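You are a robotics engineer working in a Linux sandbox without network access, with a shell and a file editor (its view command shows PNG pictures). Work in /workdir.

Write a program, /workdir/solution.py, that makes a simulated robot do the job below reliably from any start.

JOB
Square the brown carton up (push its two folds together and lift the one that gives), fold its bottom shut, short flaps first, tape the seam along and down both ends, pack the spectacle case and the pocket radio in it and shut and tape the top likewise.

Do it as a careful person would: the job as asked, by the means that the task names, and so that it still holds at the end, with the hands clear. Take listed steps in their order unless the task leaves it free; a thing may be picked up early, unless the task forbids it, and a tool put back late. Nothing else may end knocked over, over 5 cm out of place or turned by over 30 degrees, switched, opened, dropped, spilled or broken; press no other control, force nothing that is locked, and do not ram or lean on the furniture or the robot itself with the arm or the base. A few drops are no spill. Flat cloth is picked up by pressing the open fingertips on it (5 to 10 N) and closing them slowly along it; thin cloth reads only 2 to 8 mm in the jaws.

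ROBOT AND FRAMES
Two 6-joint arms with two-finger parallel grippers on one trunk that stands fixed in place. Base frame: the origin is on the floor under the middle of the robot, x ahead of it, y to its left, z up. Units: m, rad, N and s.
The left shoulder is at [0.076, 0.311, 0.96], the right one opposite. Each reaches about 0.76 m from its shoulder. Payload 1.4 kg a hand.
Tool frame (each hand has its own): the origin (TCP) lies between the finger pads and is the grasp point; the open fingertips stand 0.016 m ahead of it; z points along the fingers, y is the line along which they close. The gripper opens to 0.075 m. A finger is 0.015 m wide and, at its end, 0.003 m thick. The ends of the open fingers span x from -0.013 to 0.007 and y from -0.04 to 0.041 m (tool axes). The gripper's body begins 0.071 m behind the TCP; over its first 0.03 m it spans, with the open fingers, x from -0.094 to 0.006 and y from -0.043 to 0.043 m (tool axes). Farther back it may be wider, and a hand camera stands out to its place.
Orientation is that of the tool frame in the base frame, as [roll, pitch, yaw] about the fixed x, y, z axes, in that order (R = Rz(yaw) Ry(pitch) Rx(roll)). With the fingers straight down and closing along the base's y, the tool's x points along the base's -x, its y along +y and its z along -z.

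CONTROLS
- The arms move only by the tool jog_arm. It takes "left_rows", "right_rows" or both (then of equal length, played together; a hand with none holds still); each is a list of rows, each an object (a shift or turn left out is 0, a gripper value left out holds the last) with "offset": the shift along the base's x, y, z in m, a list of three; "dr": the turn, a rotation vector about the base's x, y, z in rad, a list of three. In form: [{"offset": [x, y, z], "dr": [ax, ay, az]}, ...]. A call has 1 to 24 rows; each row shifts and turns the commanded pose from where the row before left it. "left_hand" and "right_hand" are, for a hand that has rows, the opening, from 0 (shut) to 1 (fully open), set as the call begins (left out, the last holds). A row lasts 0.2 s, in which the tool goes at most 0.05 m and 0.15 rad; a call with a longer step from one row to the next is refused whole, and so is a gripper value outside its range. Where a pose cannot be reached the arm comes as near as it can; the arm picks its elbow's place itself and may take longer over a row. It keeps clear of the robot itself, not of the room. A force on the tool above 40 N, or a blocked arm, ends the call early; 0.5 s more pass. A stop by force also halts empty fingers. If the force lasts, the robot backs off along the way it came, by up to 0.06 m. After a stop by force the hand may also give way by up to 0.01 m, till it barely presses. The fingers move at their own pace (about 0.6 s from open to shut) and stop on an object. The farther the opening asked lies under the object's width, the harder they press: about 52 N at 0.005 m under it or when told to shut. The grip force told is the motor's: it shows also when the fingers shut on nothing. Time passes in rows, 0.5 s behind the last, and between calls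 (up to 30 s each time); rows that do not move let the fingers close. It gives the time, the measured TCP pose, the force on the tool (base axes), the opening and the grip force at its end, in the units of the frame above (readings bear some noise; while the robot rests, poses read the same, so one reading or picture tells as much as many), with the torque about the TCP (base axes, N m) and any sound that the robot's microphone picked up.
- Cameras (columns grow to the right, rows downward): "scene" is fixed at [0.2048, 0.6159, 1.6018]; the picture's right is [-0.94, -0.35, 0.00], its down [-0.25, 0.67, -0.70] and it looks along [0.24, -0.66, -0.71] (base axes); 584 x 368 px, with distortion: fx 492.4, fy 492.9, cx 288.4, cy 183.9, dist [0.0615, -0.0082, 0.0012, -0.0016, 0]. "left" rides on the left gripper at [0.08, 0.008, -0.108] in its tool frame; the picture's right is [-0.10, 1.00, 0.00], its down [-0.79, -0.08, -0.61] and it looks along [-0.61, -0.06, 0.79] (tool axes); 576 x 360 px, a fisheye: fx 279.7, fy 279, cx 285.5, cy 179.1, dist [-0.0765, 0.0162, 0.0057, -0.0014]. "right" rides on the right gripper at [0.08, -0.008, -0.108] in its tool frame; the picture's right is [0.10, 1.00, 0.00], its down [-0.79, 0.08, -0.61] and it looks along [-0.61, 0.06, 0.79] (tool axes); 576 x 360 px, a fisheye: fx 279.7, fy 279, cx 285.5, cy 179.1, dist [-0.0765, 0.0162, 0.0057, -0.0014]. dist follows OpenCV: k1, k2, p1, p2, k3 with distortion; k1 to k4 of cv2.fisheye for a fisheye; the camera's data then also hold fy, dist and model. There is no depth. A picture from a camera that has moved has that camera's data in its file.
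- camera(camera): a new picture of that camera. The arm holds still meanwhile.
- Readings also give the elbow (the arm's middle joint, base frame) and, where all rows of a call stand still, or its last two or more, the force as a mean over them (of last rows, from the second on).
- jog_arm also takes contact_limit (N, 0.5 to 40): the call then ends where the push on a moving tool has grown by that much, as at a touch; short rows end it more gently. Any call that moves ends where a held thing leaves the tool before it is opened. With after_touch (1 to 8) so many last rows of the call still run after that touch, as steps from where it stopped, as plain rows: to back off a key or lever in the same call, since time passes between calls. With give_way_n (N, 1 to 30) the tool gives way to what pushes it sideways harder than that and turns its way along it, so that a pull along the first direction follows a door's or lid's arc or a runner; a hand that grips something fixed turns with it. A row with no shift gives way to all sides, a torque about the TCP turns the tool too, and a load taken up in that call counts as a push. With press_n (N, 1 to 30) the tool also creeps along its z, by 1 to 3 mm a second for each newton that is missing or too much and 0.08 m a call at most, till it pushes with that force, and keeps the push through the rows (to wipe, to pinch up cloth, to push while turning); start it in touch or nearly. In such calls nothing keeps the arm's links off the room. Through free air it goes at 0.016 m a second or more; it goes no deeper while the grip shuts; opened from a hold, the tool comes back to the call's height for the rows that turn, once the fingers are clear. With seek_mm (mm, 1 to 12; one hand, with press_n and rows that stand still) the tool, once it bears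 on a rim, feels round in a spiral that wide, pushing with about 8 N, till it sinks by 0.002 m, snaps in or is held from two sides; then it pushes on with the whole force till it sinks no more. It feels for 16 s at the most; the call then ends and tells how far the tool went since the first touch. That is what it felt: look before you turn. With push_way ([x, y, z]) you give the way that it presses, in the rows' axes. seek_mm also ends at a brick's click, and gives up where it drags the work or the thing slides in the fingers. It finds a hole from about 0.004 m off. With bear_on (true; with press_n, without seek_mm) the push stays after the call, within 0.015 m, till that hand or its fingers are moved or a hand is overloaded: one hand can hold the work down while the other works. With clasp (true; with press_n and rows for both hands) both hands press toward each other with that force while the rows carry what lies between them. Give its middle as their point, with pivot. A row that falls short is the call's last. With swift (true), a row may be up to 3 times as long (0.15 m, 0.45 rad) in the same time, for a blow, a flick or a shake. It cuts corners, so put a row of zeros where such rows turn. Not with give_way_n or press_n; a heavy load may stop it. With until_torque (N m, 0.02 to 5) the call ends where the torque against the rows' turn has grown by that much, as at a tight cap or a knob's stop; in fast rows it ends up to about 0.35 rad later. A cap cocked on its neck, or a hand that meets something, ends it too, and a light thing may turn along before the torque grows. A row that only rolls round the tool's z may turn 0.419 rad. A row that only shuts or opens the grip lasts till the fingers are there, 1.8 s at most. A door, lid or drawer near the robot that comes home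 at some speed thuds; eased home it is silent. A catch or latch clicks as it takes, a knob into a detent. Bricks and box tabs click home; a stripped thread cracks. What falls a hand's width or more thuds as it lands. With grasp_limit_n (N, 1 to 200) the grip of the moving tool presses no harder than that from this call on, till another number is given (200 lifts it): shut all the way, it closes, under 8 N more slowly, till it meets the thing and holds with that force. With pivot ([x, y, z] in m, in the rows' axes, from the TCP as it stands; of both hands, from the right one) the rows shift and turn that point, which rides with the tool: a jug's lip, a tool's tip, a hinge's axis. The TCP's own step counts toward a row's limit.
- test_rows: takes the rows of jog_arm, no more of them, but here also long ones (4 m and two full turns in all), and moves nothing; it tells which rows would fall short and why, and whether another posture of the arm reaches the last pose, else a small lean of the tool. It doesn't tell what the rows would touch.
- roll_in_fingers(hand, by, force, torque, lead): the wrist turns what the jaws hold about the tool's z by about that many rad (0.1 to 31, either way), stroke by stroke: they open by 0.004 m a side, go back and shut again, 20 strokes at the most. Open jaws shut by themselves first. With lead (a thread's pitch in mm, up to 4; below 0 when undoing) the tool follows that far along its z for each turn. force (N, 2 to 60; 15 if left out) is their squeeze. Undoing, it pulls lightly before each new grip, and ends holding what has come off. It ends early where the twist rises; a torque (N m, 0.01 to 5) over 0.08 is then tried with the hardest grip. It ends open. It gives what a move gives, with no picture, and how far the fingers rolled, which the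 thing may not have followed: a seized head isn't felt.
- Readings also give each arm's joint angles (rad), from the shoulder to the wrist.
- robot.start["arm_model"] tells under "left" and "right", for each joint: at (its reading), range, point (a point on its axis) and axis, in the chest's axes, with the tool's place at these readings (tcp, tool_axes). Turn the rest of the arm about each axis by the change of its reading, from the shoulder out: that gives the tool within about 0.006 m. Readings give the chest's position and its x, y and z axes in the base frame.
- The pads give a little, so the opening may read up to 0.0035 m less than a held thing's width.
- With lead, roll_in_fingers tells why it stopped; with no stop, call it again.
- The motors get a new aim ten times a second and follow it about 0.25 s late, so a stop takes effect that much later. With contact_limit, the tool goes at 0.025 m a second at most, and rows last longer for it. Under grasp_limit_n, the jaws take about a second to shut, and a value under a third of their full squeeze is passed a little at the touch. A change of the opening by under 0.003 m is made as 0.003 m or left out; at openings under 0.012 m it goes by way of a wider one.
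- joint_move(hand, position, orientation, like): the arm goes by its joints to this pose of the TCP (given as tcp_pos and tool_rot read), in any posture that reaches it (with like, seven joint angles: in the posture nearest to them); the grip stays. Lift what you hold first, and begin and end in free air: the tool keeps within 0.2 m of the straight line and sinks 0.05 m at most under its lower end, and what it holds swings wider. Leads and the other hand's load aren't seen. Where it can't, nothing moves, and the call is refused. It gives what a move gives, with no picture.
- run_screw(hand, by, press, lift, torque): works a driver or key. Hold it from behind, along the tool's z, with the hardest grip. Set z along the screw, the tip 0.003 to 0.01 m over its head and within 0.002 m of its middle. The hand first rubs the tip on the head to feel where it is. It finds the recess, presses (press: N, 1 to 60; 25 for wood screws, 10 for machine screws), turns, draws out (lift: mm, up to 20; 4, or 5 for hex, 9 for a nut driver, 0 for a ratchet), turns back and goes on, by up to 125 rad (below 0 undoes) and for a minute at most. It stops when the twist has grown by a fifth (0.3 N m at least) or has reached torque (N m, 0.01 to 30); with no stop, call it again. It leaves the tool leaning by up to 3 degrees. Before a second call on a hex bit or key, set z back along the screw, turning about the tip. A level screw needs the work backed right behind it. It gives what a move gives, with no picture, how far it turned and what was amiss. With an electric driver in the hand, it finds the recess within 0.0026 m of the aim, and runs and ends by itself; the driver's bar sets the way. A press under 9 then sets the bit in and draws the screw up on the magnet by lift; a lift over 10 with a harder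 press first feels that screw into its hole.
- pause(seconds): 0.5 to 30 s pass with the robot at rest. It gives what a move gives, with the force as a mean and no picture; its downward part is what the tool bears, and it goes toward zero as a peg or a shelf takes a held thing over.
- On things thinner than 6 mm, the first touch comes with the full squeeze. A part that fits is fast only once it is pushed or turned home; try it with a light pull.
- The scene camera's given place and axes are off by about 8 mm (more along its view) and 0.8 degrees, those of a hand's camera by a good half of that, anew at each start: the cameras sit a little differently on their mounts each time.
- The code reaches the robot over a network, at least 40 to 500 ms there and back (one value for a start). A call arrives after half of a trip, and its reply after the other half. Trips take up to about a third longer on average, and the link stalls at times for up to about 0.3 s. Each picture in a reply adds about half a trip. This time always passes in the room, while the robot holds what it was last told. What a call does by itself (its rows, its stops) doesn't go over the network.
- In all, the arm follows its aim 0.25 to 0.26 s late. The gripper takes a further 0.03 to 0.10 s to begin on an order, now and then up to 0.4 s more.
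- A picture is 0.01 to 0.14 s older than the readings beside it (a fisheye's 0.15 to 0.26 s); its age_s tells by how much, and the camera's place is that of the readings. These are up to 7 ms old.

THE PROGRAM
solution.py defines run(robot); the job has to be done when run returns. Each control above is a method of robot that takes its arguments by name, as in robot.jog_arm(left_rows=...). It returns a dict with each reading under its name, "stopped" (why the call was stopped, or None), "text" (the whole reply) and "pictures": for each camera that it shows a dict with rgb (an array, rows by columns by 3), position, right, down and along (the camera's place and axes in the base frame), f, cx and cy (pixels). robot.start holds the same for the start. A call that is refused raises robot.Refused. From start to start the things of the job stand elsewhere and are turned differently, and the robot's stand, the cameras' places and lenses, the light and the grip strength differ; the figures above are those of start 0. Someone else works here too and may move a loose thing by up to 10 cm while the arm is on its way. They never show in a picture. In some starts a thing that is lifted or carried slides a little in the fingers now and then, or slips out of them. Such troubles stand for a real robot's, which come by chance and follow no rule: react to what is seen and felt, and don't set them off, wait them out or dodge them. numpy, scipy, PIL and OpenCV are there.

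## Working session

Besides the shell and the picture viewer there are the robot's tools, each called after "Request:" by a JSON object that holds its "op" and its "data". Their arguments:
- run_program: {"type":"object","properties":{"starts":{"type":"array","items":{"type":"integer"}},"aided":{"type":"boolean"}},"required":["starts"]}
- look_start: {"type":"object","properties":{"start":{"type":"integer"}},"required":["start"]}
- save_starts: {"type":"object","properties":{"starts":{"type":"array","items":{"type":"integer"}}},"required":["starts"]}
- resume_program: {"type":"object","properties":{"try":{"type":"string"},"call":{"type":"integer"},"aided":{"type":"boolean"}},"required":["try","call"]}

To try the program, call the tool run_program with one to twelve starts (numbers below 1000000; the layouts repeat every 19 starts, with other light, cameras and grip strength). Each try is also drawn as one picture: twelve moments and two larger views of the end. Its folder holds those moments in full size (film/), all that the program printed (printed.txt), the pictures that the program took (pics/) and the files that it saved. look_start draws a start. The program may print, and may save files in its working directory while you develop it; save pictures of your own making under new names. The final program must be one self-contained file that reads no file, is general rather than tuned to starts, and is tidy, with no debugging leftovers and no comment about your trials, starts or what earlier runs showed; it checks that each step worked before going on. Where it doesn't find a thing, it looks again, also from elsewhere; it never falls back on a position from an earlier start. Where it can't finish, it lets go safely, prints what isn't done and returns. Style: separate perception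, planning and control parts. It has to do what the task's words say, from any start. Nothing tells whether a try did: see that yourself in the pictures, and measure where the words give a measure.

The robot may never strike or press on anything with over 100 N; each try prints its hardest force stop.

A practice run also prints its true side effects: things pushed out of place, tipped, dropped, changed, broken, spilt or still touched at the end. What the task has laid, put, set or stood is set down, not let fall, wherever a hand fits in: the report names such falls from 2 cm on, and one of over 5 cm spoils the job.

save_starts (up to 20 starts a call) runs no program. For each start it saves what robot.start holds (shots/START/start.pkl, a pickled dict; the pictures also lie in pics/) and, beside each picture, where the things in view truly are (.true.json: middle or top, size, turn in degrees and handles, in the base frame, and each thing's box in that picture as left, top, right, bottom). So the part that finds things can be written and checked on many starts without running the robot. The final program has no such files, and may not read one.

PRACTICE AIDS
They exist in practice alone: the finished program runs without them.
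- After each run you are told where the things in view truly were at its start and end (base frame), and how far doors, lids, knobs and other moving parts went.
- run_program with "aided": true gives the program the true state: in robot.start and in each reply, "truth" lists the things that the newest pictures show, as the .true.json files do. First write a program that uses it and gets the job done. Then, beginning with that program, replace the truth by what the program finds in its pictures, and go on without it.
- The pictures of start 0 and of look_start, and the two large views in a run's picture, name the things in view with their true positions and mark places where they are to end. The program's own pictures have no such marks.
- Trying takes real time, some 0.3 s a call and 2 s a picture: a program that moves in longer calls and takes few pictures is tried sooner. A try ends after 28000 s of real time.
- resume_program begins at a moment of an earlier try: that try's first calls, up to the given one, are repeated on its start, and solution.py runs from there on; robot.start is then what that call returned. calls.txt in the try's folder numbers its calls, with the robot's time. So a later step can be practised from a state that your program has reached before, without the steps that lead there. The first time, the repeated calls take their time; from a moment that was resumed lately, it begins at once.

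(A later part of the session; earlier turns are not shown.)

```bash
cd /workdir; ls; ls dev dev/src; wc dev/src/*; ls runs | tail -20
```

```text
__pycache__
dev
pics
runs
shots
solution.py
start0
dev:
build.sh
c1.py
c2.py
c3.py
c4.py
c5.py
c6.py
dry.py
dry.sh
e1.py
e10.py
e11.py
e12.py
e13.py
e14.py
e15.py
e16.py
e17.py
e18.py
e19.py
e2.py
e20.py
e21.py
e22.py
e23.py
e24.py
e25.py
e26.py
e27.py
e3.py
e4.py
e5.py
e6.py
e7.py
e8.py
e9.py
ed.py
fake.py
go.sh
h_drop.py
h_peek.py
h_roll.py
h_sq.py
h_trace.py
h_x1.py
h_x2.py
hook.py
lay.py
lay2.py
lay3.py
layouts.pkl
lib0.py
lib1.py
lib2.py
lib3.py
lib4.py
lib5.py
lib6.py
mk.sh
mklay.py
mont.py
note.py
off.py
plan.py
q1.py
q2.py
q3.py
q4.py
q5.py
q6.py
q7.py
s1.py
s2.py
s3.py
s4.py
sim.py
simr.py
src
survey.py
t0.py
t1.py
t2.py
tails.py
tru.py

dev/src:
1_geometry.py
2_robot.py
3_things.py
4_perception.py
5_planning.py
6_control.py
7_skills.py
8_job.py
   140    573   4521 dev/src/1_geometry.py
   104    757   5484 dev/src/2_robot.py
   343   1736  13983 dev/src/3_things.py
   330   2326  18966 dev/src/4_perception.py
   732   4875  38455 dev/src/5_planning.py
   255   1521  14159 dev/src/6_control.py
   601   3650  36032 dev/src/7_skills.py
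   227    809   9795 dev/src/8_job.py
  2732  16247 141395 total
082_start19
082_start23
082_start24
082_start25
083_start9
084_start9
085_start26
085_start27
085_start29
085_start30
085_start31
085_start32
086_start26
086_start29
087_start33
087_start34
087_start36
087_start37
087_start45
087_start48
```

```bash
cd /workdir; cat dev/src/7_skills*
```

```text
# ======================================================================================================================
# Skills
# ======================================================================================================================
class Worker:
    """The single things that the robot can do at this table. Each looks before it touches and checks what came of it."""

    def __init__(self, robot):
        self.world, self.arms = World(), Arms(robot, Calibration())
        self.eyes = Eyes(self.arms, self.world)
        self.holding, self.taken, self.slipped, self.packing, self.tape_laid = {}, {}, set(), None, False

    # ---------------------------------------------------------------------------------------------- going and looking
    def go(self, aims, gap=None, boxes=None):
        """Takes the hands to their aims, first the one whose aim is freer of the other arm."""
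        def freedom(hand):
            spheres = ARMS[hand].spheres(ARMS[hand].solve(*aims[hand].pose())[0], self.arms.shape(hand))
            return room(spheres, [], self.arms.spheres(OTHER[hand]))[spheres[:, 2] > TABLE + 0.06].min()

        for hand in sorted(aims, key=freedom, reverse=True):
            self.arms.travel(hand, aims[hand], boxes or self.world.obstacles(), gap)

    def survey(self):
        unseen = [span((0.2, -0.9, 0.7), (1.2, 0.6, 0.81)), span((0.57, -0.9, 0.7), (1.2, 0.6, 1.01))]
        views = []
        for eyes, targets in ((((0.27, 0.15, 1.15), (0.27, -0.42, 1.15)), (0.03, -0.4)),
                              (((0.33, 0.0, 1.1), (0.35, -0.6, 1.1)), (0.12, -0.55)),
                              (((0.35, 0.33, 1.1), (0.3, -0.22, 1.12)), (0.22, -0.22))):
            for hand, eye, y in zip(HANDS, eyes, targets):
                aim = viewpoint(hand, np.array([0.5, y, TABLE]), np.array(eye), unseen, self.arms.spheres(OTHER[hand]))
                self.go({hand: aim}, OPEN, unseen)
            views += self.eyes.shoot() if views else self.eyes.first_views()
            if self.eyes.survey(views):
                return
        raise Trouble('not all things of the job were found')

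    def lookout(self, hand, thing, offset, boxes=()):
        """An aim from which the hand's camera sees a thing; the offset is ahead, outward and up from it."""
        eye = thing.centre + np.multiply(offset, [1, -SIDES[hand], 1])
        return viewpoint(hand, thing.centre, eye, [*self.world.obstacles(), *thing.hull(), *boxes],
                         self.arms.spheres(OTHER[hand]))

    def stand_by(self, hand, carton):
        """Takes an idle hand to where it sees the carton and leaves room round it and above it."""
        kept_free = Box(carton.place + TABLE * UP, yawed(carton.yaw), np.array([0.2, 0.18, 0.42]))
        self.go({hand: self.lookout(hand, carton, (-0.1, 0.4, 0.24), [kept_free])})

    def free_hands(self):
        return [hand for hand in HANDS if hand not in self.holding and not self.arms.load[hand]]

    def inspect(self, name):
        """Finds a thing anew, with the free hands' cameras taken to one good viewpoint after another.

        The carton is looked at from both sides, a smaller thing by the hand on its side, an item also in the carton.
        """
        thing, carton = self.world.things[name], self.world.carton
        nearer = 'left' if thing.y > -0.2 or carton.holds(thing) else 'right'
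        hands = [hand for hand in self.free_hands() if name == Carton.name or hand == nearer]
        outlooks = [(thing, offset) for offset in ((-0.17, 0.2, 0.24), (-0.05, 0.24, 0.2), (-0.2, 0.13, 0.32))]
        if isinstance(thing, Item) and carton.shut:
            inward = [(carton, (-0.03, 0.03, 0.27)), (carton, (-0.01, 0.0, 0.32))]
            outlooks = inward + outlooks if carton.holds(thing) else outlooks + inward
        for target, offset in outlooks:
            for hand in hands:
                self.go({hand: self.lookout(hand, target, offset)})
            if self.eyes.locate(name, self.eyes.shoot()):
                return self.world.things[name]
        raise Trouble(f'the {name} is not to be seen as it should be')

    def check(self, name):
        """Finds a thing anew, from where the cameras are if that will do. Gives it."""
        return self.world.things[name] if self.eyes.locate(name, self.eyes.shoot()) else self.inspect(name)

    def approach(self, name, plan, gap):
        """Takes the hands to the first aims of a plan for a thing, anew if the thing proves to be elsewhere.

        The plan gives those aims and the rest of itself; this gives that rest.
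        """
        confirmed = None
        for _ in range(5):
            thing = self.world.things[name]
            aims, rest = plan(thing)
            self.go(aims, gap)
            if self.holding or self.eyes.locate(name, self.eyes.shoot()) or thing is confirmed:
                if thing.apart(self.world.things[name]) < 0.02:
                    return rest
            else:
                confirmed = self.inspect(name)
                for hand in set(self.free_hands()) - set(aims):
                    self.stand_by(hand, self.world.carton)
        raise Trouble(f'the {name} does not stay where it is')

    def recover(self):
        """Frees the hands after something has gone wrong. A thing that is still in the fingers stays there."""
        arms, world = self.arms, self.world
        self.holding.clear()
        arms.wait(1)
        for hand in HANDS:
            grasp = arms.load[hand]
            if grasp and not arms.grips(hand, grasp.kind):
                held, arms.load[hand] = arms.held(hand), None
                thing = grasp.kind(*held.centre[:2], bearing(held.axes[:, 0]))
                world.put(thing, *thing.fallen())
                self.slipped.add(thing.name)
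            arms.aim[hand], arms.bias[hand] = Aim(*arms.pose(hand), at=ZERO), np.zeros(6)
        arms.send({hand: [arms.aim[hand]] for hand in HANDS}, 0.01)
        boxes = [box for thing in world.things.values() for box in thing.parts()]
        for hand in HANDS:
            if not arms.load[hand] and arms.gap(hand) > 0.001:
                arms.grip(hand, min(arms.gap(hand) + 0.015, OPEN), grasp_limit_n=200)
            if room(arms.spheres(hand), world.obstacles()).min() < 0.025:
                shift = way_out(hand, *arms.pose(hand), arms.shape(hand), boxes, arms.spheres(OTHER[hand]))
                arms.send({hand: [arms.aim[hand].moved(shift)]}, 0.012)

    # ---------------------------------------------------------------------------------------------------- squaring up
    def drag(self, target):
        """Slides the flat carton to a place under two fingertips."""
        def spot(hand, carton):
            return carton.place + {'left': -0.145, 'right': 0.12}[hand] * carton.along + (TABLE + 3 * CARD) * UP

        def plan(carton):
            boxes = self.world.surroundings()
            axes = {hand: attitude(hand, [spot(hand, carton) + 0.05 * UP, spot(hand, carton), spot(hand, target)],
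                                   [0, 0, 1], [boxes] * 3, tilt=30)[0] for hand in HANDS}
            return {hand: Aim(spot(hand, carton) + 0.05 * UP, axes[hand](0)) for hand in HANDS}, axes

        def aims_at(share, up=0.0, force=6.0):
            there = carton.toward(target, share)
            points = {hand: spot(hand, there) + landed[hand] + up * UP for hand in HANDS}
            return {hand: Aim(points[hand], axes[hand](share), -force * UP).bearable(hand, 0.055) for hand in HANDS}

        axes = self.approach(Carton.name, plan, 0.0)
        carton, landed = self.world.carton, dict.fromkeys(HANDS, ZERO)
        self.arms.reach(aims_at(0, 0.015, 0), within=0.005)
        landed = {hand: error * [1, 1, 0] for hand, error in self.arms.track(aims_at, [0, 0], 0.012, UP).items()}
        note('drag', 0, *landed.values())
        shares = [*np.linspace(0, 1, 2 + int(carton.apart(target) / 0.02)), 1]
        for first, last in zip(shares, shares[1:]):
            errors = self.arms.track(aims_at, np.linspace(first, last, 4)[1:], feel=UP)
            note('drag', last, *errors.values())
        self.arms.sweep(lambda up: aims_at(1, up, 0), [0, 0.05])
        self.world.put(carton.toward(target, 1))

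    def prise(self, push, attitude):
        """Pushes the flat carton's folds together till the right one lifts, and lets it sink back as far as it will."""
        def plan(carton):
            squaring = Squaring(carton, attitude)
            return {'left': squaring.backing(0, 0, 0.04), 'right': squaring.prising(0, 0.032, 0.04)}, None

        def beside(off, force=0.0):
            return {'left': squaring.backing(0, force=0.5 * force * along - 6 * UP),
                    'right': squaring.prising(0, off, 0, -force * along - 3 * UP)}

        def pushing(corner):
            force = np.interp(corner, [12, 25, 45], [push, 11, 6])
            way = unit(squaring.left_fold + 0.08 * along - squaring.right_fold(corner))
            return {'left': squaring.backing(corner, force=0.9 * force * along - 6 * UP),
                    'right': squaring.prising(corner, force=force * way)}

        def easing(corner):
            return {'left': squaring.backing(30, force=2 * along - 3 * UP),
                    'right': squaring.prising(corner, 0.004 + 0.02 * (45 - corner) / 30)}

        self.approach(Carton.name, plan, 0.0)
        squaring, along = Squaring(self.world.carton, attitude), self.world.carton.along
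        self.world.put(squaring.raised(11), squaring.raised(2), squaring.raised(30))
        self.arms.reach({hand: aim.moved(0.012 * UP) for hand, aim in beside(0.032).items()})
        self.arms.sweep(beside, [0.032], 0.006)
        self.arms.sweep(lambda force: beside(0, force), [6], 0.008)
        self.arms.sweep(pushing, [2], 0.01)
        self.arms.sweep(pushing, np.linspace(2, 14, 8))
        self.arms.sweep(pushing, np.linspace(16, 45, 14))
        self.arms.sweep(easing, np.linspace(42, 14, 8))
        self.arms.send({'left': [squaring.backing(20, 0.004, 0.006), squaring.backing(20, 0.015, 0.04)],
                        'right': [squaring.prising(14, 0.035), squaring.prising(14, 0.035, 0.04)]})

    def erect(self, seconds):
        """Raises the walls past square and holds them there, so that they spring back to square."""
        def plan(carton):
            squaring = Squaring(carton)
            return {'left': squaring.backing(carton.corner, 0, 0.04),
                    'right': squaring.ramping(carton.corner, 0.042, 0.01)}, None

        def raising(corner):
            push = np.interp(corner, [12, 45, 90, 110, 125], [8, 4, 3, 1, 0])
            down = np.interp(corner, [12, 30, 70, 90, 125], [0, 1, 3, 4, 5])
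            return {'left': squaring.backing(corner, force=0.8 * push * along - np.interp(corner, [45, 90], [6, 3]) * UP),
                    'right': squaring.ramping(corner, force=-push * along - down * UP)}

        self.approach(Carton.name, plan, 0.0)
        corner, along, squaring = self.world.carton.corner, self.world.carton.along, Squaring(self.world.carton)
        self.world.put(*map(squaring.raised, (106, 80, 55, 30, 11)))
        self.arms.reach({'left': squaring.backing(corner, 0, 0.012), 'right': squaring.ramping(corner, 0.032)})
        self.arms.send({'left': [squaring.backing(corner, force=-6 * UP)], 'right': [squaring.ramping(corner, 0.005)]}, 0.006)
        self.arms.sweep(raising, [corner], 0.01)
        self.arms.sweep(raising, np.linspace(corner, 106, 2 + int((106 - corner) / 4)))
        self.arms.send({'left': [squaring.backing(90, 0.008, 0.005), squaring.backing(90, 0.025, 0.035)]})
        self.go({'left': self.lookout('left', squaring.raised(135), (-0.15, 0.26, 0.24))},
                boxes=self.world.surroundings() + self.world.carton.parts())
        self.arms.send({'right': [raising(corner)['right'] for corner in np.linspace(108, 140, 11)]})
        self.arms.wait(seconds)
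        self.arms.send({'right': [squaring.ramping(corner, force=-UP) for corner in np.linspace(135, 110, 6)]
                        + [squaring.ramping(110 - back, 0.0007 * back, 0.0007 * back) for back in range(4, 41, 5)]})
        self.world.put(*map(squaring.raised, (88, 60, 30, 11)))

    def feel_pinch(self, what):
        if not 0.001 < self.arms.gap('left') < 2 * CARD:
            raise Trouble(f'the {what} is not between the fingers')

    def upend(self, target):
        """Stands the lying carton up at a place, with its near mouth on top."""
        def plan(carton):
            upending = Upending(carton, target).choose_pinch(self.world.surroundings())
            return {'left': upending.astride(Upending.BACK)}, upending.pinch

        self.stand_by('right', min(self.world.carton, target, key=lambda carton: carton.y))
        arms, pinch = self.arms, self.approach(Carton.name, plan, Upending.GAP)
        upending = Upending(self.world.carton, target, pinch)
        arms.reach({'left': upending.astride(0.048)}, within=0.004)
        arms.send({'left': [upending.astride(0), upending.aim(0).moved(0.008 * UP, 0.4 * UP)]}, 0.012)
        arms.grip('left', 0.0, 7, grasp_limit_n=30)
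        note('upend', 0, arms.gap('left'))
        self.feel_pinch('flap')
        self.world.put(target, upending.carton, replace(target, lying=True))
        for first in np.arange(0.04, 1, 0.12):
            errors = arms.track(lambda share: {'left': upending.aim(share, force=0.7 * (share < 0.95) * UP)},
                                np.linspace(first, first + 0.12, 5)[1:])
            note('upend', first + 0.12, arms.gap('left'), errors)
        arms.grip('left', 0.03, grasp_limit_n=200)
        arms.send({'left': [upending.aim(1, back) for back in (0.01, 0.06)]})

    # ------------------------------------------------------------------------------ moving the carton between two tips
    def clasp(self, way, outcome, stops, force, apart=END, spin=ZERO):
        """Takes the carton between two fingertips on opposite walls, each `apart` from its middle, and moves them.

        For a carton and a share of the move, `way` gives the point between the tips, their yaw and the carton's boxes.
        For a carton, `outcome` gives what it should be after the move.
        """
        def spot(hand, carton, share, half):
            middle, yaw, _ = way(carton, share)
            return middle + SIDES[hand] * half * heading(yaw)

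        def plan(carton):
            shares, offs = (0, 0, 0.25, 0.5, 0.75, 1, 1), (0.035, 0.005, 0.005, 0.005, 0.005, 0.005, 0.035)
            scenes = [way(carton, share)[2] + self.world.surroundings() for share in shares]
            points = {hand: [spot(hand, carton, share, apart + off) for share, off in zip(shares, offs)] for hand in HANDS}
            axes = {hand: attitude(hand, points[hand], shares, scenes, spin=spin)[0] for hand in HANDS}
            return {hand: Aim(points[hand][0], axes[hand](0)) for hand in HANDS}, axes

        def aims_at(share, off=0.0):
            along = heading(way(carton, share)[1])
< truncated lines 251-349 >
...rms.gap('left'))
        self.feel_pinch('flap')
        angles = np.linspace(start, Creasing.DEEPEST, 7)
        for first, last in zip(angles, [*angles[1:], angles[-1]]):
            errors = arms.track(lambda angle: {'left': creasing.aim(angle, force=-3 * cos(angle) * UP)},
                                np.linspace(first, last, 4)[1:])
            lag = np.degrees(norm(turn_between(arms.pose('left')[1], creasing.aim(last).axes)))
            note('crease', last, arms.gap('left'), errors, lag, arms.reading['left_force'])
        arms.wait(4)
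        note('peek', 'creased')
        arms.sweep(lambda angle: {'left': creasing.aim(angle)}, np.linspace(Creasing.DEEPEST, Creasing.RESTING, 6))
        arms.grip('left', 0.02, grasp_limit_n=200)
        arms.send({'left': [creasing.aim(Creasing.RESTING, back) for back in (0.01, 0.06)]})
        self.world.put(self.world.carton.folded({wall: Creasing.RESTING}))

    def let_go(self, *hands):
        """Takes the hands off what they hold, back the way they came."""
        self.arms.send({hand: self.holding.pop(hand) for hand in hands})

    # ------------------------------------------------------------------------------------------- taking and laying down
    def pick_up(self, hand, grasp, thing, skewed):
        """Grips a thing from close before it, in a grasp or a skewed form of it, and lifts it a little."""
        self.arms.reach({hand: skewed.on(thing)}, 0.012, 0.004)
        self.arms.grip(hand, 0.0, 8, grasp_limit_n=thing.SQUEEZE)
        note('gap', self.arms.gap(hand))
        if not self.arms.grips(hand, thing):
            raise Trouble(f'the {thing.name} is not in the fingers as it should be')
        self.arms.load[hand], self.taken[hand] = grasp, thing
        self.slipped.discard(thing.name)
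        del self.world.things[thing.name]
        self.arms.track(lambda up: {hand: skewed.on(thing, up)}, [0, 0.015, 0.03], 0.01)

    def take(self, hand, grasp, rise):
        """Goes to a thing, grips it and lifts it. Gives the thing as it lay."""
        def plan(thing):
            skewed = grasp.skewed(hand, thing, self.world.obstacles(thing.name))[0]
            return {hand: skewed.before(thing)}, skewed

        skewed, thing = self.approach(grasp.kind.name, plan, grasp.opening), self.world.things[grasp.kind.name]
        self.arms.reach({hand: skewed.before(thing, 0.05)})
        self.pick_up(hand, grasp, thing, skewed)
        self.arms.send({hand: [skewed.on(thing, rise)]})
        return thing

    def lay(self, hand, thing, grasp):
        """Lowers the thing in the hand on to its place from a little above that, and opens the fingers."""
        self.arms.reach({hand: grasp.on(thing, 0.015)}, 0.012, 0.004)
        self.arms.send({hand: [grasp.on(thing), grasp.on(thing, 0, -thing.WEIGHT * UP)]}, 0.005)
        self.arms.load[hand] = None
        self.arms.send({hand: [grasp.on(thing, -0.002)]}, 0.005)
        self.arms.grip(hand, thing.width + (0.03 if isinstance(thing, Gun) else 0.01))
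        self.world.put(thing)
        self.arms.send({hand: [grasp.on(thing, 0.01), grasp.on(thing, 0.08)]}, 0.015)

    def lay_back(self, hand):
        """Lays the thing in the hand down where it was taken."""
        thing = self.taken[hand]
        grasp = self.arms.load[hand].skewed(hand, thing, self.world.obstacles())[0]
        self.go({hand: grasp.on(thing, 0.08)})
        self.lay(hand, thing, grasp)

    def move_gun(self, plan, *places):
        """Carries the tape gun low over the table, in a grasp that also suits these places, to where a plan has it."""
        if self.arms.load['right']:
            self.lay_back('right')
        carrying = carrying_for([self.check(Gun.name), *places], self.world)
        gun = self.take('right', carrying, 0.03)
        target, start = plan(gun, carrying), self.arms.aim['right']
        skew = turn_between(carrying.on(gun).axes, start.axes)

        def aims_at(share):
            tcp, axes = carrying.on(gun.toward(target, share), 0.03).pose()
            return {'right': Aim(tcp, turned(skew * (1 - share)) @ axes, at=ZERO)}

        self.arms.track(aims_at, np.linspace(0, 1, 9))
        self.lay('right', target, carrying)
        if self.check(Gun.name).apart(target) > 0.03:
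            raise Trouble('the tape gun does not lie where it should')

    def slide_tray(self, target):
        """Pinches the tray's rim and slides the tray to a place, with what is in it."""
        def plan(tray):
            pinch = pinch_for([tray, target], self.world)[0]
            return {'left': pinch.on(tray, 0.09)}, pinch

        arms, pinch = self.arms, self.approach(Tray.name, plan, RIM_PINCHES[0].opening)
        tray = self.world.things[Tray.name]
        arms.reach({'left': pinch.on(tray, 0.025)})
        arms.send({'left': [pinch.on(tray, 0.004), pinch.on(tray, 0, -3 * UP)]}, 0.006)
        arms.grip('left', 0.0, 7, grasp_limit_n=200)
        note('rim', arms.gap('left'), arms.point('left', pinch.on(tray).at) - tray.centre)
        self.feel_pinch('rim')
        for item in self.world.items:
            self.world.put(tray.carries(item, target), item)
        self.world.put(target, tray)
        for first, last in pairwise([*np.linspace(0, 1, 2 + int(tray.apart(target) / 0.025)), 1]):
            errors = arms.track(lambda share: {'left': pinch.on(tray.toward(target, share))},
                                np.linspace(first, last, 4)[1:], feel=UP)
            note('slide', last, errors, arms.gap('left'), arms.reading['left_force'])
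        arms.grip('left', 0.02)
        arms.send({'left': [pinch.on(target, 0.01), pinch.on(target, 0.09)]}, 0.015)

    def stand_in_carton(self):
        """Stands the item in the left hand in its place in the carton."""
        packing, grasp = self.packing, self.arms.load['left']
        self.approach(Carton.name, lambda carton: ({'left': grasp.on(packing.way(carton)[0])}, None), None)
        over, within, there = packing.way(self.world.carton)
        for aim in (grasp.on(over), grasp.on(within), grasp.on(there, 0.055)):
            self.arms.reach({'left': aim}, within=0.004)
        self.set_down(over, within, there)

    def set_down(self, over, within, there):
        """Lays the item in the left hand down in the carton, and takes the hand out along a packing's way."""
        grasp = self.arms.load['left']
        self.lay('left', there, grasp)
        self.world.put(replace(there, lean=0.0), *there.fallen())
        self.arms.send({'left': [grasp.on(within), grasp.on(over)]})

    def stand_anew(self, item):
        """Takes an item that has fallen into the carton up again, and stands it there."""
        carton, boxes = self.world.carton, self.world.surroundings(item.name)
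        self.slipped.discard(item.name)
        self.packing = packing = max(PACKINGS[type(item)], key=lambda packing: packing.ease(packing.way(carton), boxes))
        grasp, (over, within, there) = packing.grasp, packing.way(carton)
        lying = packing.retaking(item, carton)
        self.stand_by('right', carton)
        self.go({'left': grasp.on(over)}, item.width + 0.016)
        for aim in (grasp.on(over), grasp.on(within), grasp.on(lying, 0.055)):
            self.arms.reach({'left': aim}, within=0.004)
        self.pick_up('left', grasp, lying, grasp)
        self.set_down(over, within, there)

    def draw_to_berth(self, item):
        """Draws an item that lies in the carton to its berth under a fingertip."""
        hand, aim = drawing_for(item, self.world.carton, self.world.surroundings(item.name))
        self.stand_by(OTHER[hand], self.world.carton)
        self.go({hand: aim(0).moved(0.14 * UP)}, 0.0)
        for up in (0.14, 0.07, 0.012):
            self.arms.reach({hand: aim(0).moved(up * UP)}, within=0.005)
        for share in (0, 0.25, 0.5, 0.75, 1, 1):
            self.arms.track(lambda _: {hand: aim(share).moved(ZERO, -4 * UP)}, range(2), 0.008, UP)
        self.arms.send({hand: [aim(1).moved(up * UP) for up in (0, 0.02, 0.14)]})
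        self.world.put(item, *item.fallen())

    # --------------------------------------------------------------------------------------------------------- taping
    def sight_gun(self):
        """Holds the tape gun beyond the carton's right end and looks how it sits in the fingers."""
        carton = self.world.carton
        self.go({'right': Seam(carton, self.arms.load['right']).rolling(0.19, 0.05, 80)})
        for back, aside, up in ((0.08, 0.0, 0.2), (0.05, -0.08, 0.16), (0.12, 0.05, 0.25)):
            eye = carton.top - back * carton.along + aside * carton.across + up * UP
            target = carton.top + 0.17 * carton.along + 0.1 * UP
            self.go({'left': viewpoint('left', target, eye, self.world.obstacles(), self.arms.spheres('right'))}, OPEN)
            if self.eyes.locate_load('right', self.eyes.shoot(('left', 'scene'))):
                return
        raise Trouble('the tape gun is not to be seen in the fingers')

    def press_shut(self):
        """Presses both long flaps down with the left hand's open fingers, and keeps them there."""
        self.approach(Carton.name, lambda carton: ({'left': Seam(carton).pressing(0.075)}, None), 0.05)
        arms, carton, seam = self.arms, self.world.carton, Seam(self.world.carton)
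        arms.reach({'left': seam.pressing(0.055)})
        for up, force in ((0.04, 1), (0.025, 5), (0.007, 8)):
            arms.send({'left': [seam.pressing(up, -force * UP)] * 2}, 0.01)
        error = arms.send({'left': [seam.pressing(0.003, 1.5 * seam.along - 11 * UP).bearable('left', 0.095)]})['left']
        note('pressing', error @ seam.carton.axes)
        self.holding['left'] = [seam.pressing(0, -4 * UP), seam.pressing(0.02), seam.pressing(0.03).moved(-0.04 * seam.along)]
        self.world.put(carton.folded(dict.fromkeys(range(4), 90)), carton)
        if abs(error[2]) > 0.012:
            raise Trouble('the long flaps do not shut')

    def start_tape(self, roller):
        """Sticks the tape low on the right end wall, and draws it up and over the edge."""
        along, wall, over, low = roller.seam.along, Seam.WALL, Seam.OVER, Seam.LOW
        roller.roll((0.18, 0.03, 80), (0.17, -0.02, 80), step=0.02)
        for push in (4.5, 5.5, 6.5):
            roller.roll_each([(place, low, 80) for place in (0.155, 0.145, 0.135)], step=0.02)
            sounds = roller.roll_each([(wall, low, 80, -force) for force in (2, 3.5, push)], feel=along, step=0.007)
            sounds += roller.roll_each([(wall, up, 80, -push, 1) for up in (-0.035, -0.022)], feel=along)
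            if 'rip' in sounds and 'snap' not in sounds:
                break
            roller.roll((wall, -0.022, 80), (0.155, -0.022, 80))
        else:
            raise Trouble('the tape does not stick')
        sounds = roller.roll((wall, -0.01, 80, -4.5, 1), feel=along)
        sounds += roller.roll((wall, -0.005, 80, -2, 1), (wall, 0.004, 80, -1, 1), (0.119, over, 80, -1, 0),
                              (0.105, over, 80, -1, -2), (0.1, over, 80, -1, -4), feel=UP)
        return sounds + roller.roll_each([(place, over, 79, -1, -6) for place in (0.085, 0.07)], feel=UP)

    def run_tape(self, roller):
        """Draws the tape along the seam; the left hand makes way and holds the carton down from the side."""
        seam, over = roller.seam, Seam.OVER
        steadying = Seam(self.world.carton, seam.grasp).steadying(self.world.surroundings())
        self.let_go('left')
        self.go({'left': steadying.moved(seam.aside)}, 0.0)
        dips = ((0.06, 70), (0.045, 61), (0.03, 52), (0.005, 45), (-0.02, 40), (-0.045, 37), (-0.07, 35))
        sounds = roller.roll_each([(place, over, dip, -1, -7) for place, dip in dips], feel=UP)
        self.arms.reach({'left': steadying.moved(0.02 * UP)}, within=0.01)
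        self.arms.send({'left': [steadying.moved(ZERO, -force * UP).bearable('left', 0.095) for force in (2, 10)]}, 0.01)
        self.holding['left'] = [steadying, steadying.moved(0.02 * UP), steadying.moved(seam.aside + 0.02 * UP)]
        sounds += roller.roll((-0.088, over, 33, -1, -5), feel=UP)
        return sounds + roller.roll((-0.105, over, 31, -1, -5), (-0.11, over, 30, -1, -2), feel=UP, heed=0)

    def end_tape(self, roller):
        """Takes the roller over the carton's left edge, further if it hangs on that, and down the end wall."""
        along, sounds = roller.seam.along, ''
        for _ in range(3):
            sounds += roller.roll((-0.122, 0.011, 30, -1, -1), (-0.132, 0.003, 29, -1, -1), (-0.131, -0.014, 28, 0, -1),
                                  feel=UP, heed=0)
            if roller.error[2] < 0.009:
                pushes = ((-0.016, 3), (-0.018, 4.5), (-0.025, 4.5), (-0.035, 4.5))
                return sounds + roller.roll_each([(-Seam.WALL, up, 28, push, -1) for up, push in pushes], feel=along)
            roller.felt = roller.felt - 0.008 * along
        raise Trouble('the roller does not get over the edge')

    def cut_tape(self, roller):
        """Tilts the tape gun on the left end wall till its blade cuts the tape, and takes it just off the wall."""
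        wall, low = Seam.WALL, Seam.LOW
        stations = [(low, 28, 4.5), *((low, dip, 3.5) for dip in (36, 44, 52, 58)), (low + 0.012, 60, 2), (-0.02, 62, 1)]
        for up, dip, push in stations:
            if 'snap' in roller.roll((-wall, up, dip, push, -1), feel=roller.seam.along):
                roller.roll((-wall, up, dip), (-wall - 0.012, up, dip))
                return
        if 'snap' not in roller.roll((-wall, up, dip), (-0.15, -0.04, 60), (-0.16, 0.02, 60)):
            raise Trouble('the tape is not cut')

    def tape(self):
        """Draws tape from the gun in the right hand up the carton's right end, along its seam and down its left end."""
        self.sight_gun()
        self.press_shut()
        roller = Roller(self.arms, Seam(self.world.carton, self.arms.load['right']))
        sounds = self.start_tape(roller) + self.run_tape(roller) + self.end_tape(roller)
        self.cut_tape(roller)
        self.tape_laid = 'snap' not in sounds
        self.let_go('left')
        roller.roll((-0.15, -0.02, 50), (-0.15, 0.05, 50))
        if not self.tape_laid:
            raise Trouble('the tape has parted on the way')

    def is_taped(self):
        """Looks whether the flaps stay shut and tape covers the whole seam."""
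        for offset in ((-0.17, 0.2, 0.24), (-0.08, 0.14, 0.3)):
            for hand in HANDS:
                self.go({hand: self.lookout(hand, self.world.carton, offset)})
            views = self.eyes.shoot()
            if self.eyes.locate(Carton.name, views):
                seen, taped = taped_spots([self.eyes.calibration.correct(view) for view in views], self.world.carton)
                note('taped', ''.join('T' if t else 'x' if s else '.' for s, t in zip(seen, taped)))
                if min(self.world.carton.flaps[NEAR:]) > 75 and taped.sum() >= max(seen.sum() - 1, 8):
                    return True
        return False
```

```bash
cd /workdir; sed -n 248,352p dev/src/7_skills.py; cat dev/src/8_job.py
```

```text
        def aims_at(share, off=0.0):
            along = heading(way(carton, share)[1])
            return {hand: Aim(spot(hand, carton, share, half + off), axes[hand](share), -side * force * along * (off == 0),
                              tip_toward(axes[hand](share), -side * along)).bearable(hand, 0.095)
                    for hand, side in SIDES.items()}

        axes = self.approach(Carton.name, plan, 0.0)
        carton, half, reached = self.world.carton, apart, 0
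        self.world.put(outcome(carton), carton)
        self.arms.reach(aims_at(0, 0.02), within=0.01)
        self.arms.reach(aims_at(0, 0.007), within=0.004)
        for share in [0, 0, *stops]:
            errors = self.arms.sweep(aims_at, np.linspace(reached, share, 4)[1:])
            along, reached = heading(way(carton, share)[1]), share
            wider = (errors['right'] - errors['left']) @ along / 2
            half += wider
            note('clasp', share, half, errors['left'], errors['right'])
            if abs(half - apart) > 0.012:
                raise Trouble('the carton is not between the fingertips')
            for hand, side in SIDES.items():
                self.arms.learn(hand, side * wider * along)
        self.arms.sweep(lambda off: aims_at(1, off), [1e-4, 0.015, 0.035])

    def shift(self, target):
        """Slides the squared carton toward another place: by its end walls, unless its long walls face the hands.

        An open carton is taken low, where the push neither topples nor shears it.
        """
        def way(carton, share):
            there = carton.toward(target, share)
            return there.centre - (0.0 if carton.shut else 0.052 if carton.lying else 0.015) * UP, there.yaw - 90 * lengthwise, there.hull()

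        lengthwise = self.world.carton.yaw > -24
        if lengthwise:
            target = target.at(target.place, max(target.yaw, -45))
        stops = np.linspace(0, 1, 2 + int(self.world.carton.apart(target) / 0.025))
        self.clasp(way, lambda carton: carton.toward(target, 1), [*stops[1:], 1], 7.0 if self.world.carton.shut else 5.0,
                   SIDE if lengthwise else END)

    def tip_over(self):
        """Turns the standing carton away from the robot till it lies on a long wall.

        The hands turn with it, and keep its lower edge just off the table even if it trails them.
        """
        def way(carton, share):
            tilt = 90 * share
            axes = carton.axes @ about(0, -np.radians(tilt))
            rise = max(SIDE * sin(t) + carton.depth * cos(t) for t in (tilt, tilt * share ** 0.6))
            rise += np.interp(share, [0, 0.06, 0.6, 1], [0, 0.018, 0.01, 0])
            middle = carton.place + 0.04 * share * carton.across + (TABLE + rise) * UP
            return middle - 0.025 * axes[:, 1], carton.yaw, [Box(middle, axes, np.array([END, SIDE, carton.depth]))]

        def outcome(carton):
            return Carton(*(carton.place + 0.04 * carton.across)[:2], carton.yaw, shut=True)

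        self.clasp(way, outcome, [0.06, *np.linspace(0, 1, 9)[1:], 1], 12.0, spin=-np.pi / 2 * self.world.carton.along)

    # -------------------------------------------------------------------------------------------------------- folding
    def fold(self, *choices):
        """Of several choices of strokes for the hands, makes the easiest; the fingertips stay on the flaps."""
        def plan(carton):
            others = {OTHER[hand]: self.arms.spheres(hand) for hand in self.holding}
            strokes, axes = easiest_strokes(carton, choices, self.world.surroundings(), others)
            return {hand: Aim(strokes[hand].touch(carton, 0, 0.025)[0], axes[hand](0)) for hand in strokes}, (strokes, axes)

        def aim(hand, bend, off=0.0):
            point, normal = strokes[hand].touch(carton, bend, off)
            turn = axes[hand](bend / full_bend(carton, {hand: strokes[hand]}))
            return Aim(point, turn, strokes[hand].force(carton, bend) * (off == 0), tip_toward(turn, -normal))

        strokes, axes = self.approach(Carton.name, plan, 0.0)
        carton = self.world.carton
        full = full_bend(carton, strokes)
        self.arms.reach({hand: aim(hand, 0, 0.012) for hand in strokes}, within=0.004)
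        bends = [0, *np.linspace(0, full, 2 + int(full / 11)), full + 2]
        for first, last in zip(bends, bends[1:]):
            errors = self.arms.sweep(lambda bend: {hand: aim(hand, bend) for hand in strokes}, np.linspace(first, last, 4)[1:])
            for hand, stroke in strokes.items():
                self.arms.learn(hand, errors[hand] * UP * stroke.holds(carton, last))
                reached = min(last, full_bend(carton, {hand: stroke}))
                back = [aim(hand, bend, 0.001).moved(0.012 * UP) for bend in np.linspace(reached, reached / 3, 10)]
                rise = (carton.centre[2] + 0.142 - back[-1].point[2]) * UP - 0.025 * back[-1].axes[:, 2] * [1, 1, 0]
                self.holding[hand] = back + [back[-1].moved(rise)]
            lag = max(errors[hand] @ stroke.touch(carton, last)[1] for hand, stroke in strokes.items())
            note('fold', last, lag * 1000, *errors.values(), *(self.arms.reading[hand + '_force'] for hand in strokes))
            if lag > 0.015:
                raise Trouble('a flap does not fold')
        self.world.put(carton.folded({stroke.wall: stroke.angle for stroke in strokes.values()}))

    def crease(self, wall):
        """Bends a long flap in so far that it stays over the short flaps' edges."""
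        def plan(carton):
            creasing = Creasing(carton, wall).choose_slant(self.world.surroundings(), self.arms.spheres('right'))
            return {'left': creasing.aim(carton.flaps[wall], 0.06)}, creasing.slant

        arms, slant = self.arms, self.approach(Carton.name, plan, Creasing.GAP)
        creasing, start = Creasing(self.world.carton, wall, slant), self.world.carton.flaps[wall]
        arms.reach({'left': creasing.aim(start, 0.045)}, within=0.004)
        arms.reach({'left': creasing.aim(start)}, 0.012, 0.004)
        arms.grip('left', 0.0, 7, grasp_limit_n=40)
        note('crease', 0, arms.gap('left'))
        self.feel_pinch('flap')
        angles = np.linspace(start, Creasing.DEEPEST, 7)
        for first, last in zip(angles, [*angles[1:], angles[-1]]):
# ======================================================================================================================
# The job
# ======================================================================================================================
class Job(Worker):
    """The steps of the job, made of the skills. Each step goes on from the state that the things are found in."""
    TRIES = 4

    def __init__(self, robot):
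        super().__init__(robot)
        self.gun_home, self.tray_home, self.prisings = None, None, 0

    def open_up(self):
        """Gets the flat carton's folds apart; each time with the fingertips held in another way."""
        for _ in range(3):
            target = squaring_place(self.world)
            if target.apart(self.world.carton) < 0.01:
                break
            self.drag(target)
            self.check(Carton.name)
        self.prisings += 1
        self.prise(min(19 + self.prisings, 23), Squaring.PRISING_ATTITUDES[(self.prisings - 1) % 3])

    def square_up(self):
        for _ in range(6):
            corner = self.world.carton.corner
            if corner > 86:
                return
            self.open_up() if corner < 6.5 else self.erect(4)
            self.check(Carton.name)
        raise Trouble('the carton does not stay square')

    def stand_up(self, place):
        if self.world.carton.lying:
            target = place(replace(self.world.carton, lying=False), self.world)
            self.move_carton(lambda carton, world: upending_place(carton, world, target))
            self.upend(target)
            if self.check(Carton.name).lying:
                raise Trouble('the carton does not stand')

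    def move_carton(self, place):
        """Slides the carton to the place that a plan gives for it, unless it is there."""
        target = place(self.world.carton, self.world)
        for within in (0.02, 0.03, 0.03):
            if self.world.carton.apart(target) < within:
                return
            self.shift(target)
            self.check(Carton.name)

    def fold_long_flaps(self):
        """Creases each long flap by itself, then folds both right down together so that they stay half shut."""
        for wall in (FAR, NEAR):
            if self.world.carton.flaps[wall] < 20:
                self.stand_by('right', self.world.carton)
                self.crease(wall)
        if min(self.check(Carton.name).flaps[NEAR:]) < 20:
            raise Trouble('a long flap springs back up')
        self.move_carton(taping_place)
        self.fold({'left': Stroke(FAR, -0.003, 90), 'right': Stroke(NEAR, 0.003, 90)})
        self.arms.wait(4)
        note('peek', 'held')
        self.let_go(*HANDS)
        self.world.put(self.world.carton.folded({NEAR: 50, FAR: 50}), self.world.carton.folded({NEAR: 30, FAR: 30}))
        if min(self.check(Carton.name).flaps[NEAR:]) < 42:
            raise Trouble('the long flaps do not stay folded')

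    def fold_bottom(self):
        if max(self.world.carton.flaps[NEAR:]) < 20:
            self.move_carton(folding_place)
            self.fold(*({'left': Stroke(LEFT, side, 154), 'right': Stroke(RIGHT, side, 154)} for side in (-0.04, 0)))
            self.arms.wait(8)
            note('peek', 'held')
            self.let_go(*HANDS)
            self.world.put(self.world.carton.folded({LEFT: 90, RIGHT: 90}))
        self.fold_long_flaps()

    def fold_top(self):
        if max(self.world.carton.flaps[NEAR:]) < 20:
            self.move_carton(folding_place)
            self.fold(*({'left': Stroke(LEFT, side, 157), 'right': Stroke(RIGHT, -0.033, 106, 6)} for side in (-0.04, 0)))
            self.arms.wait(8)
            note('peek', 'held')
            self.let_go('left')
            self.world.put(self.world.carton.folded({LEFT: 92}))
            self.crease(FAR)
            self.let_go('right')
            self.world.put(self.world.carton.folded({RIGHT: 90}))
        self.fold_long_flaps()

    def park_gun(self):
        """Turns the tape gun on the table so that it can be taken for taping."""
        def plan(gun, carrying):
            if self.gun_home is None:
                self.gun_home, self.world.reserved = gun, gun.hull()
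            return parking_place(gun, carrying, self.world.carton, self.world)

        self.move_gun(plan)

    def return_gun(self):
        if self.gun_home:
            self.move_gun(lambda gun, carrying: resting_place(self.gun_home, carrying, self.world), self.gun_home)

    def seal(self):
        if not self.tape_laid:
            if not self.arms.load['right']:
                self.move_carton(lambda carton, world: taping_place(carton, world, 0.3))
                self.take('right', TAPING, 0.1)
            self.tape()
        self.empty_hands()
        taped, self.tape_laid = self.is_taped(), False
        if not taped:
            raise Trouble('the seam is not seen to be taped')

    def turn_over(self):
        if not self.world.carton.lying:
            self.move_carton(tipping_place)
            self.tip_over()
            if not self.check(Carton.name).lying:
                raise Trouble('the carton does not lie on its side')

    def move_tray(self, target):
        for within in (0.001, 0.025, 0.025):
            if self.world.things[Tray.name].apart(target) < within:
                return
            self.slide_tray(target)
            self.check(Tray.name)
        raise Trouble('the tray does not get to its place')

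    def make_room(self):
        """Slides the tray aside if it is in the way of the work."""
        tray, target = self.world.things[Tray.name], tray_place(self.world)
        if target is not tray:
            self.tray_home = self.tray_home or tray
            self.move_tray(target)
            for item in self.world.items:
                self.check(item.name)

    def return_tray(self):
        if self.tray_home:
            self.world.reserved = self.tray_home.hull()
            self.move_carton(clear_place)
            self.stand_by('right', self.world.carton)
            self.move_tray(self.tray_home)

    def berth(self, name):
        """Sees to it that an item lies in the carton where it should. Gives it."""
        for drawings_left in (2, 1, 0):
            item = self.inspect(name)
            if not self.world.carton.holds(item):
                raise Trouble(f'the {name} is not in the carton')
            if is_berthed(item, self.world.carton) or not drawings_left:
                return item
            self.draw_to_berth(item)

    def pack(self, name):
        if name in self.world.things and self.world.otherwise[name]:
            self.check(name)
        if name in self.world.things and not self.world.carton.holds(self.world.things[name]):
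            self.move_carton(lambda carton, world: packing_place(carton, world, 0.4))
            self.stand_by('right', self.world.carton)
            self.packing = packing_for(self.world.things[name], self.world.carton, self.world.surroundings(name))
            self.take('left', self.packing.grasp, 0.08)
        if self.arms.load['left']:
            self.stand_in_carton()
        item = self.berth(name)
        if name in self.slipped:
            self.stand_anew(item)
            self.berth(name)
        del self.world.things[name]

    def empty_hands(self):
        for hand in HANDS:
            if self.arms.load[hand]:
                self.lay_back(hand)

    def clear_hands(self):
        """Takes the hands back to where they began."""
        self.go({hand: Aim(*read_pose(self.arms.robot.start, hand), at=ZERO) for hand in HANDS}, OPEN)

    def steps(self):
        return [('finding the things', self.survey),
                ('making room', self.make_room),
                ('squaring the carton up', self.square_up),
                ('standing it bottom up', lambda: self.stand_up(folding_place)),
                ('folding the bottom shut', self.fold_bottom),
                ('laying the tape gun ready', self.park_gun),
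                ('taping the bottom', self.seal),
                ('turning the carton over', self.turn_over),
                ('standing it on its bottom', lambda: self.stand_up(packing_place)),
                ('packing the spectacle case', lambda: self.pack(Case.name)),
                ('packing the pocket radio', lambda: self.pack(Radio.name)),
                ('folding the top shut', self.fold_top),
                ('taping the top', self.seal),
                ('putting the tape gun back', self.return_gun),
                ('putting the tray back', self.return_tray),
                ('taking the hands clear', self.clear_hands)]

    def persist(self, step):
        """Does a step; where it goes wrong, frees the hands, looks again and tries anew. Tells whether it got done."""
        for attempt in range(self.TRIES):
            try:
                if attempt:
                    self.recover()
                    if Carton.name in self.world.things:
                        self.check(Carton.name)
                step()
                return True
            except Trouble as trouble:
                note('TROUBLE', trouble)
                print(f'Trouble: {trouble}.')
        return False

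    def give_up(self):
        """Lets go safely and leaves the tape gun and the tray where they belong."""
        for step in (self.recover, self.empty_hands, self.return_gun, self.return_tray, self.clear_hands):
            self.persist(step)


def run(robot):
    job = Job(robot)
    steps = job.steps()
    for number, (name, step) in enumerate(steps):
        note('STEP', name)
        if not job.persist(step):
            job.give_up()
            print('Not done: ' + '; '.join(name for name, _ in steps[number:]) + '.')
            return
    print('The carton is packed and taped.')
```

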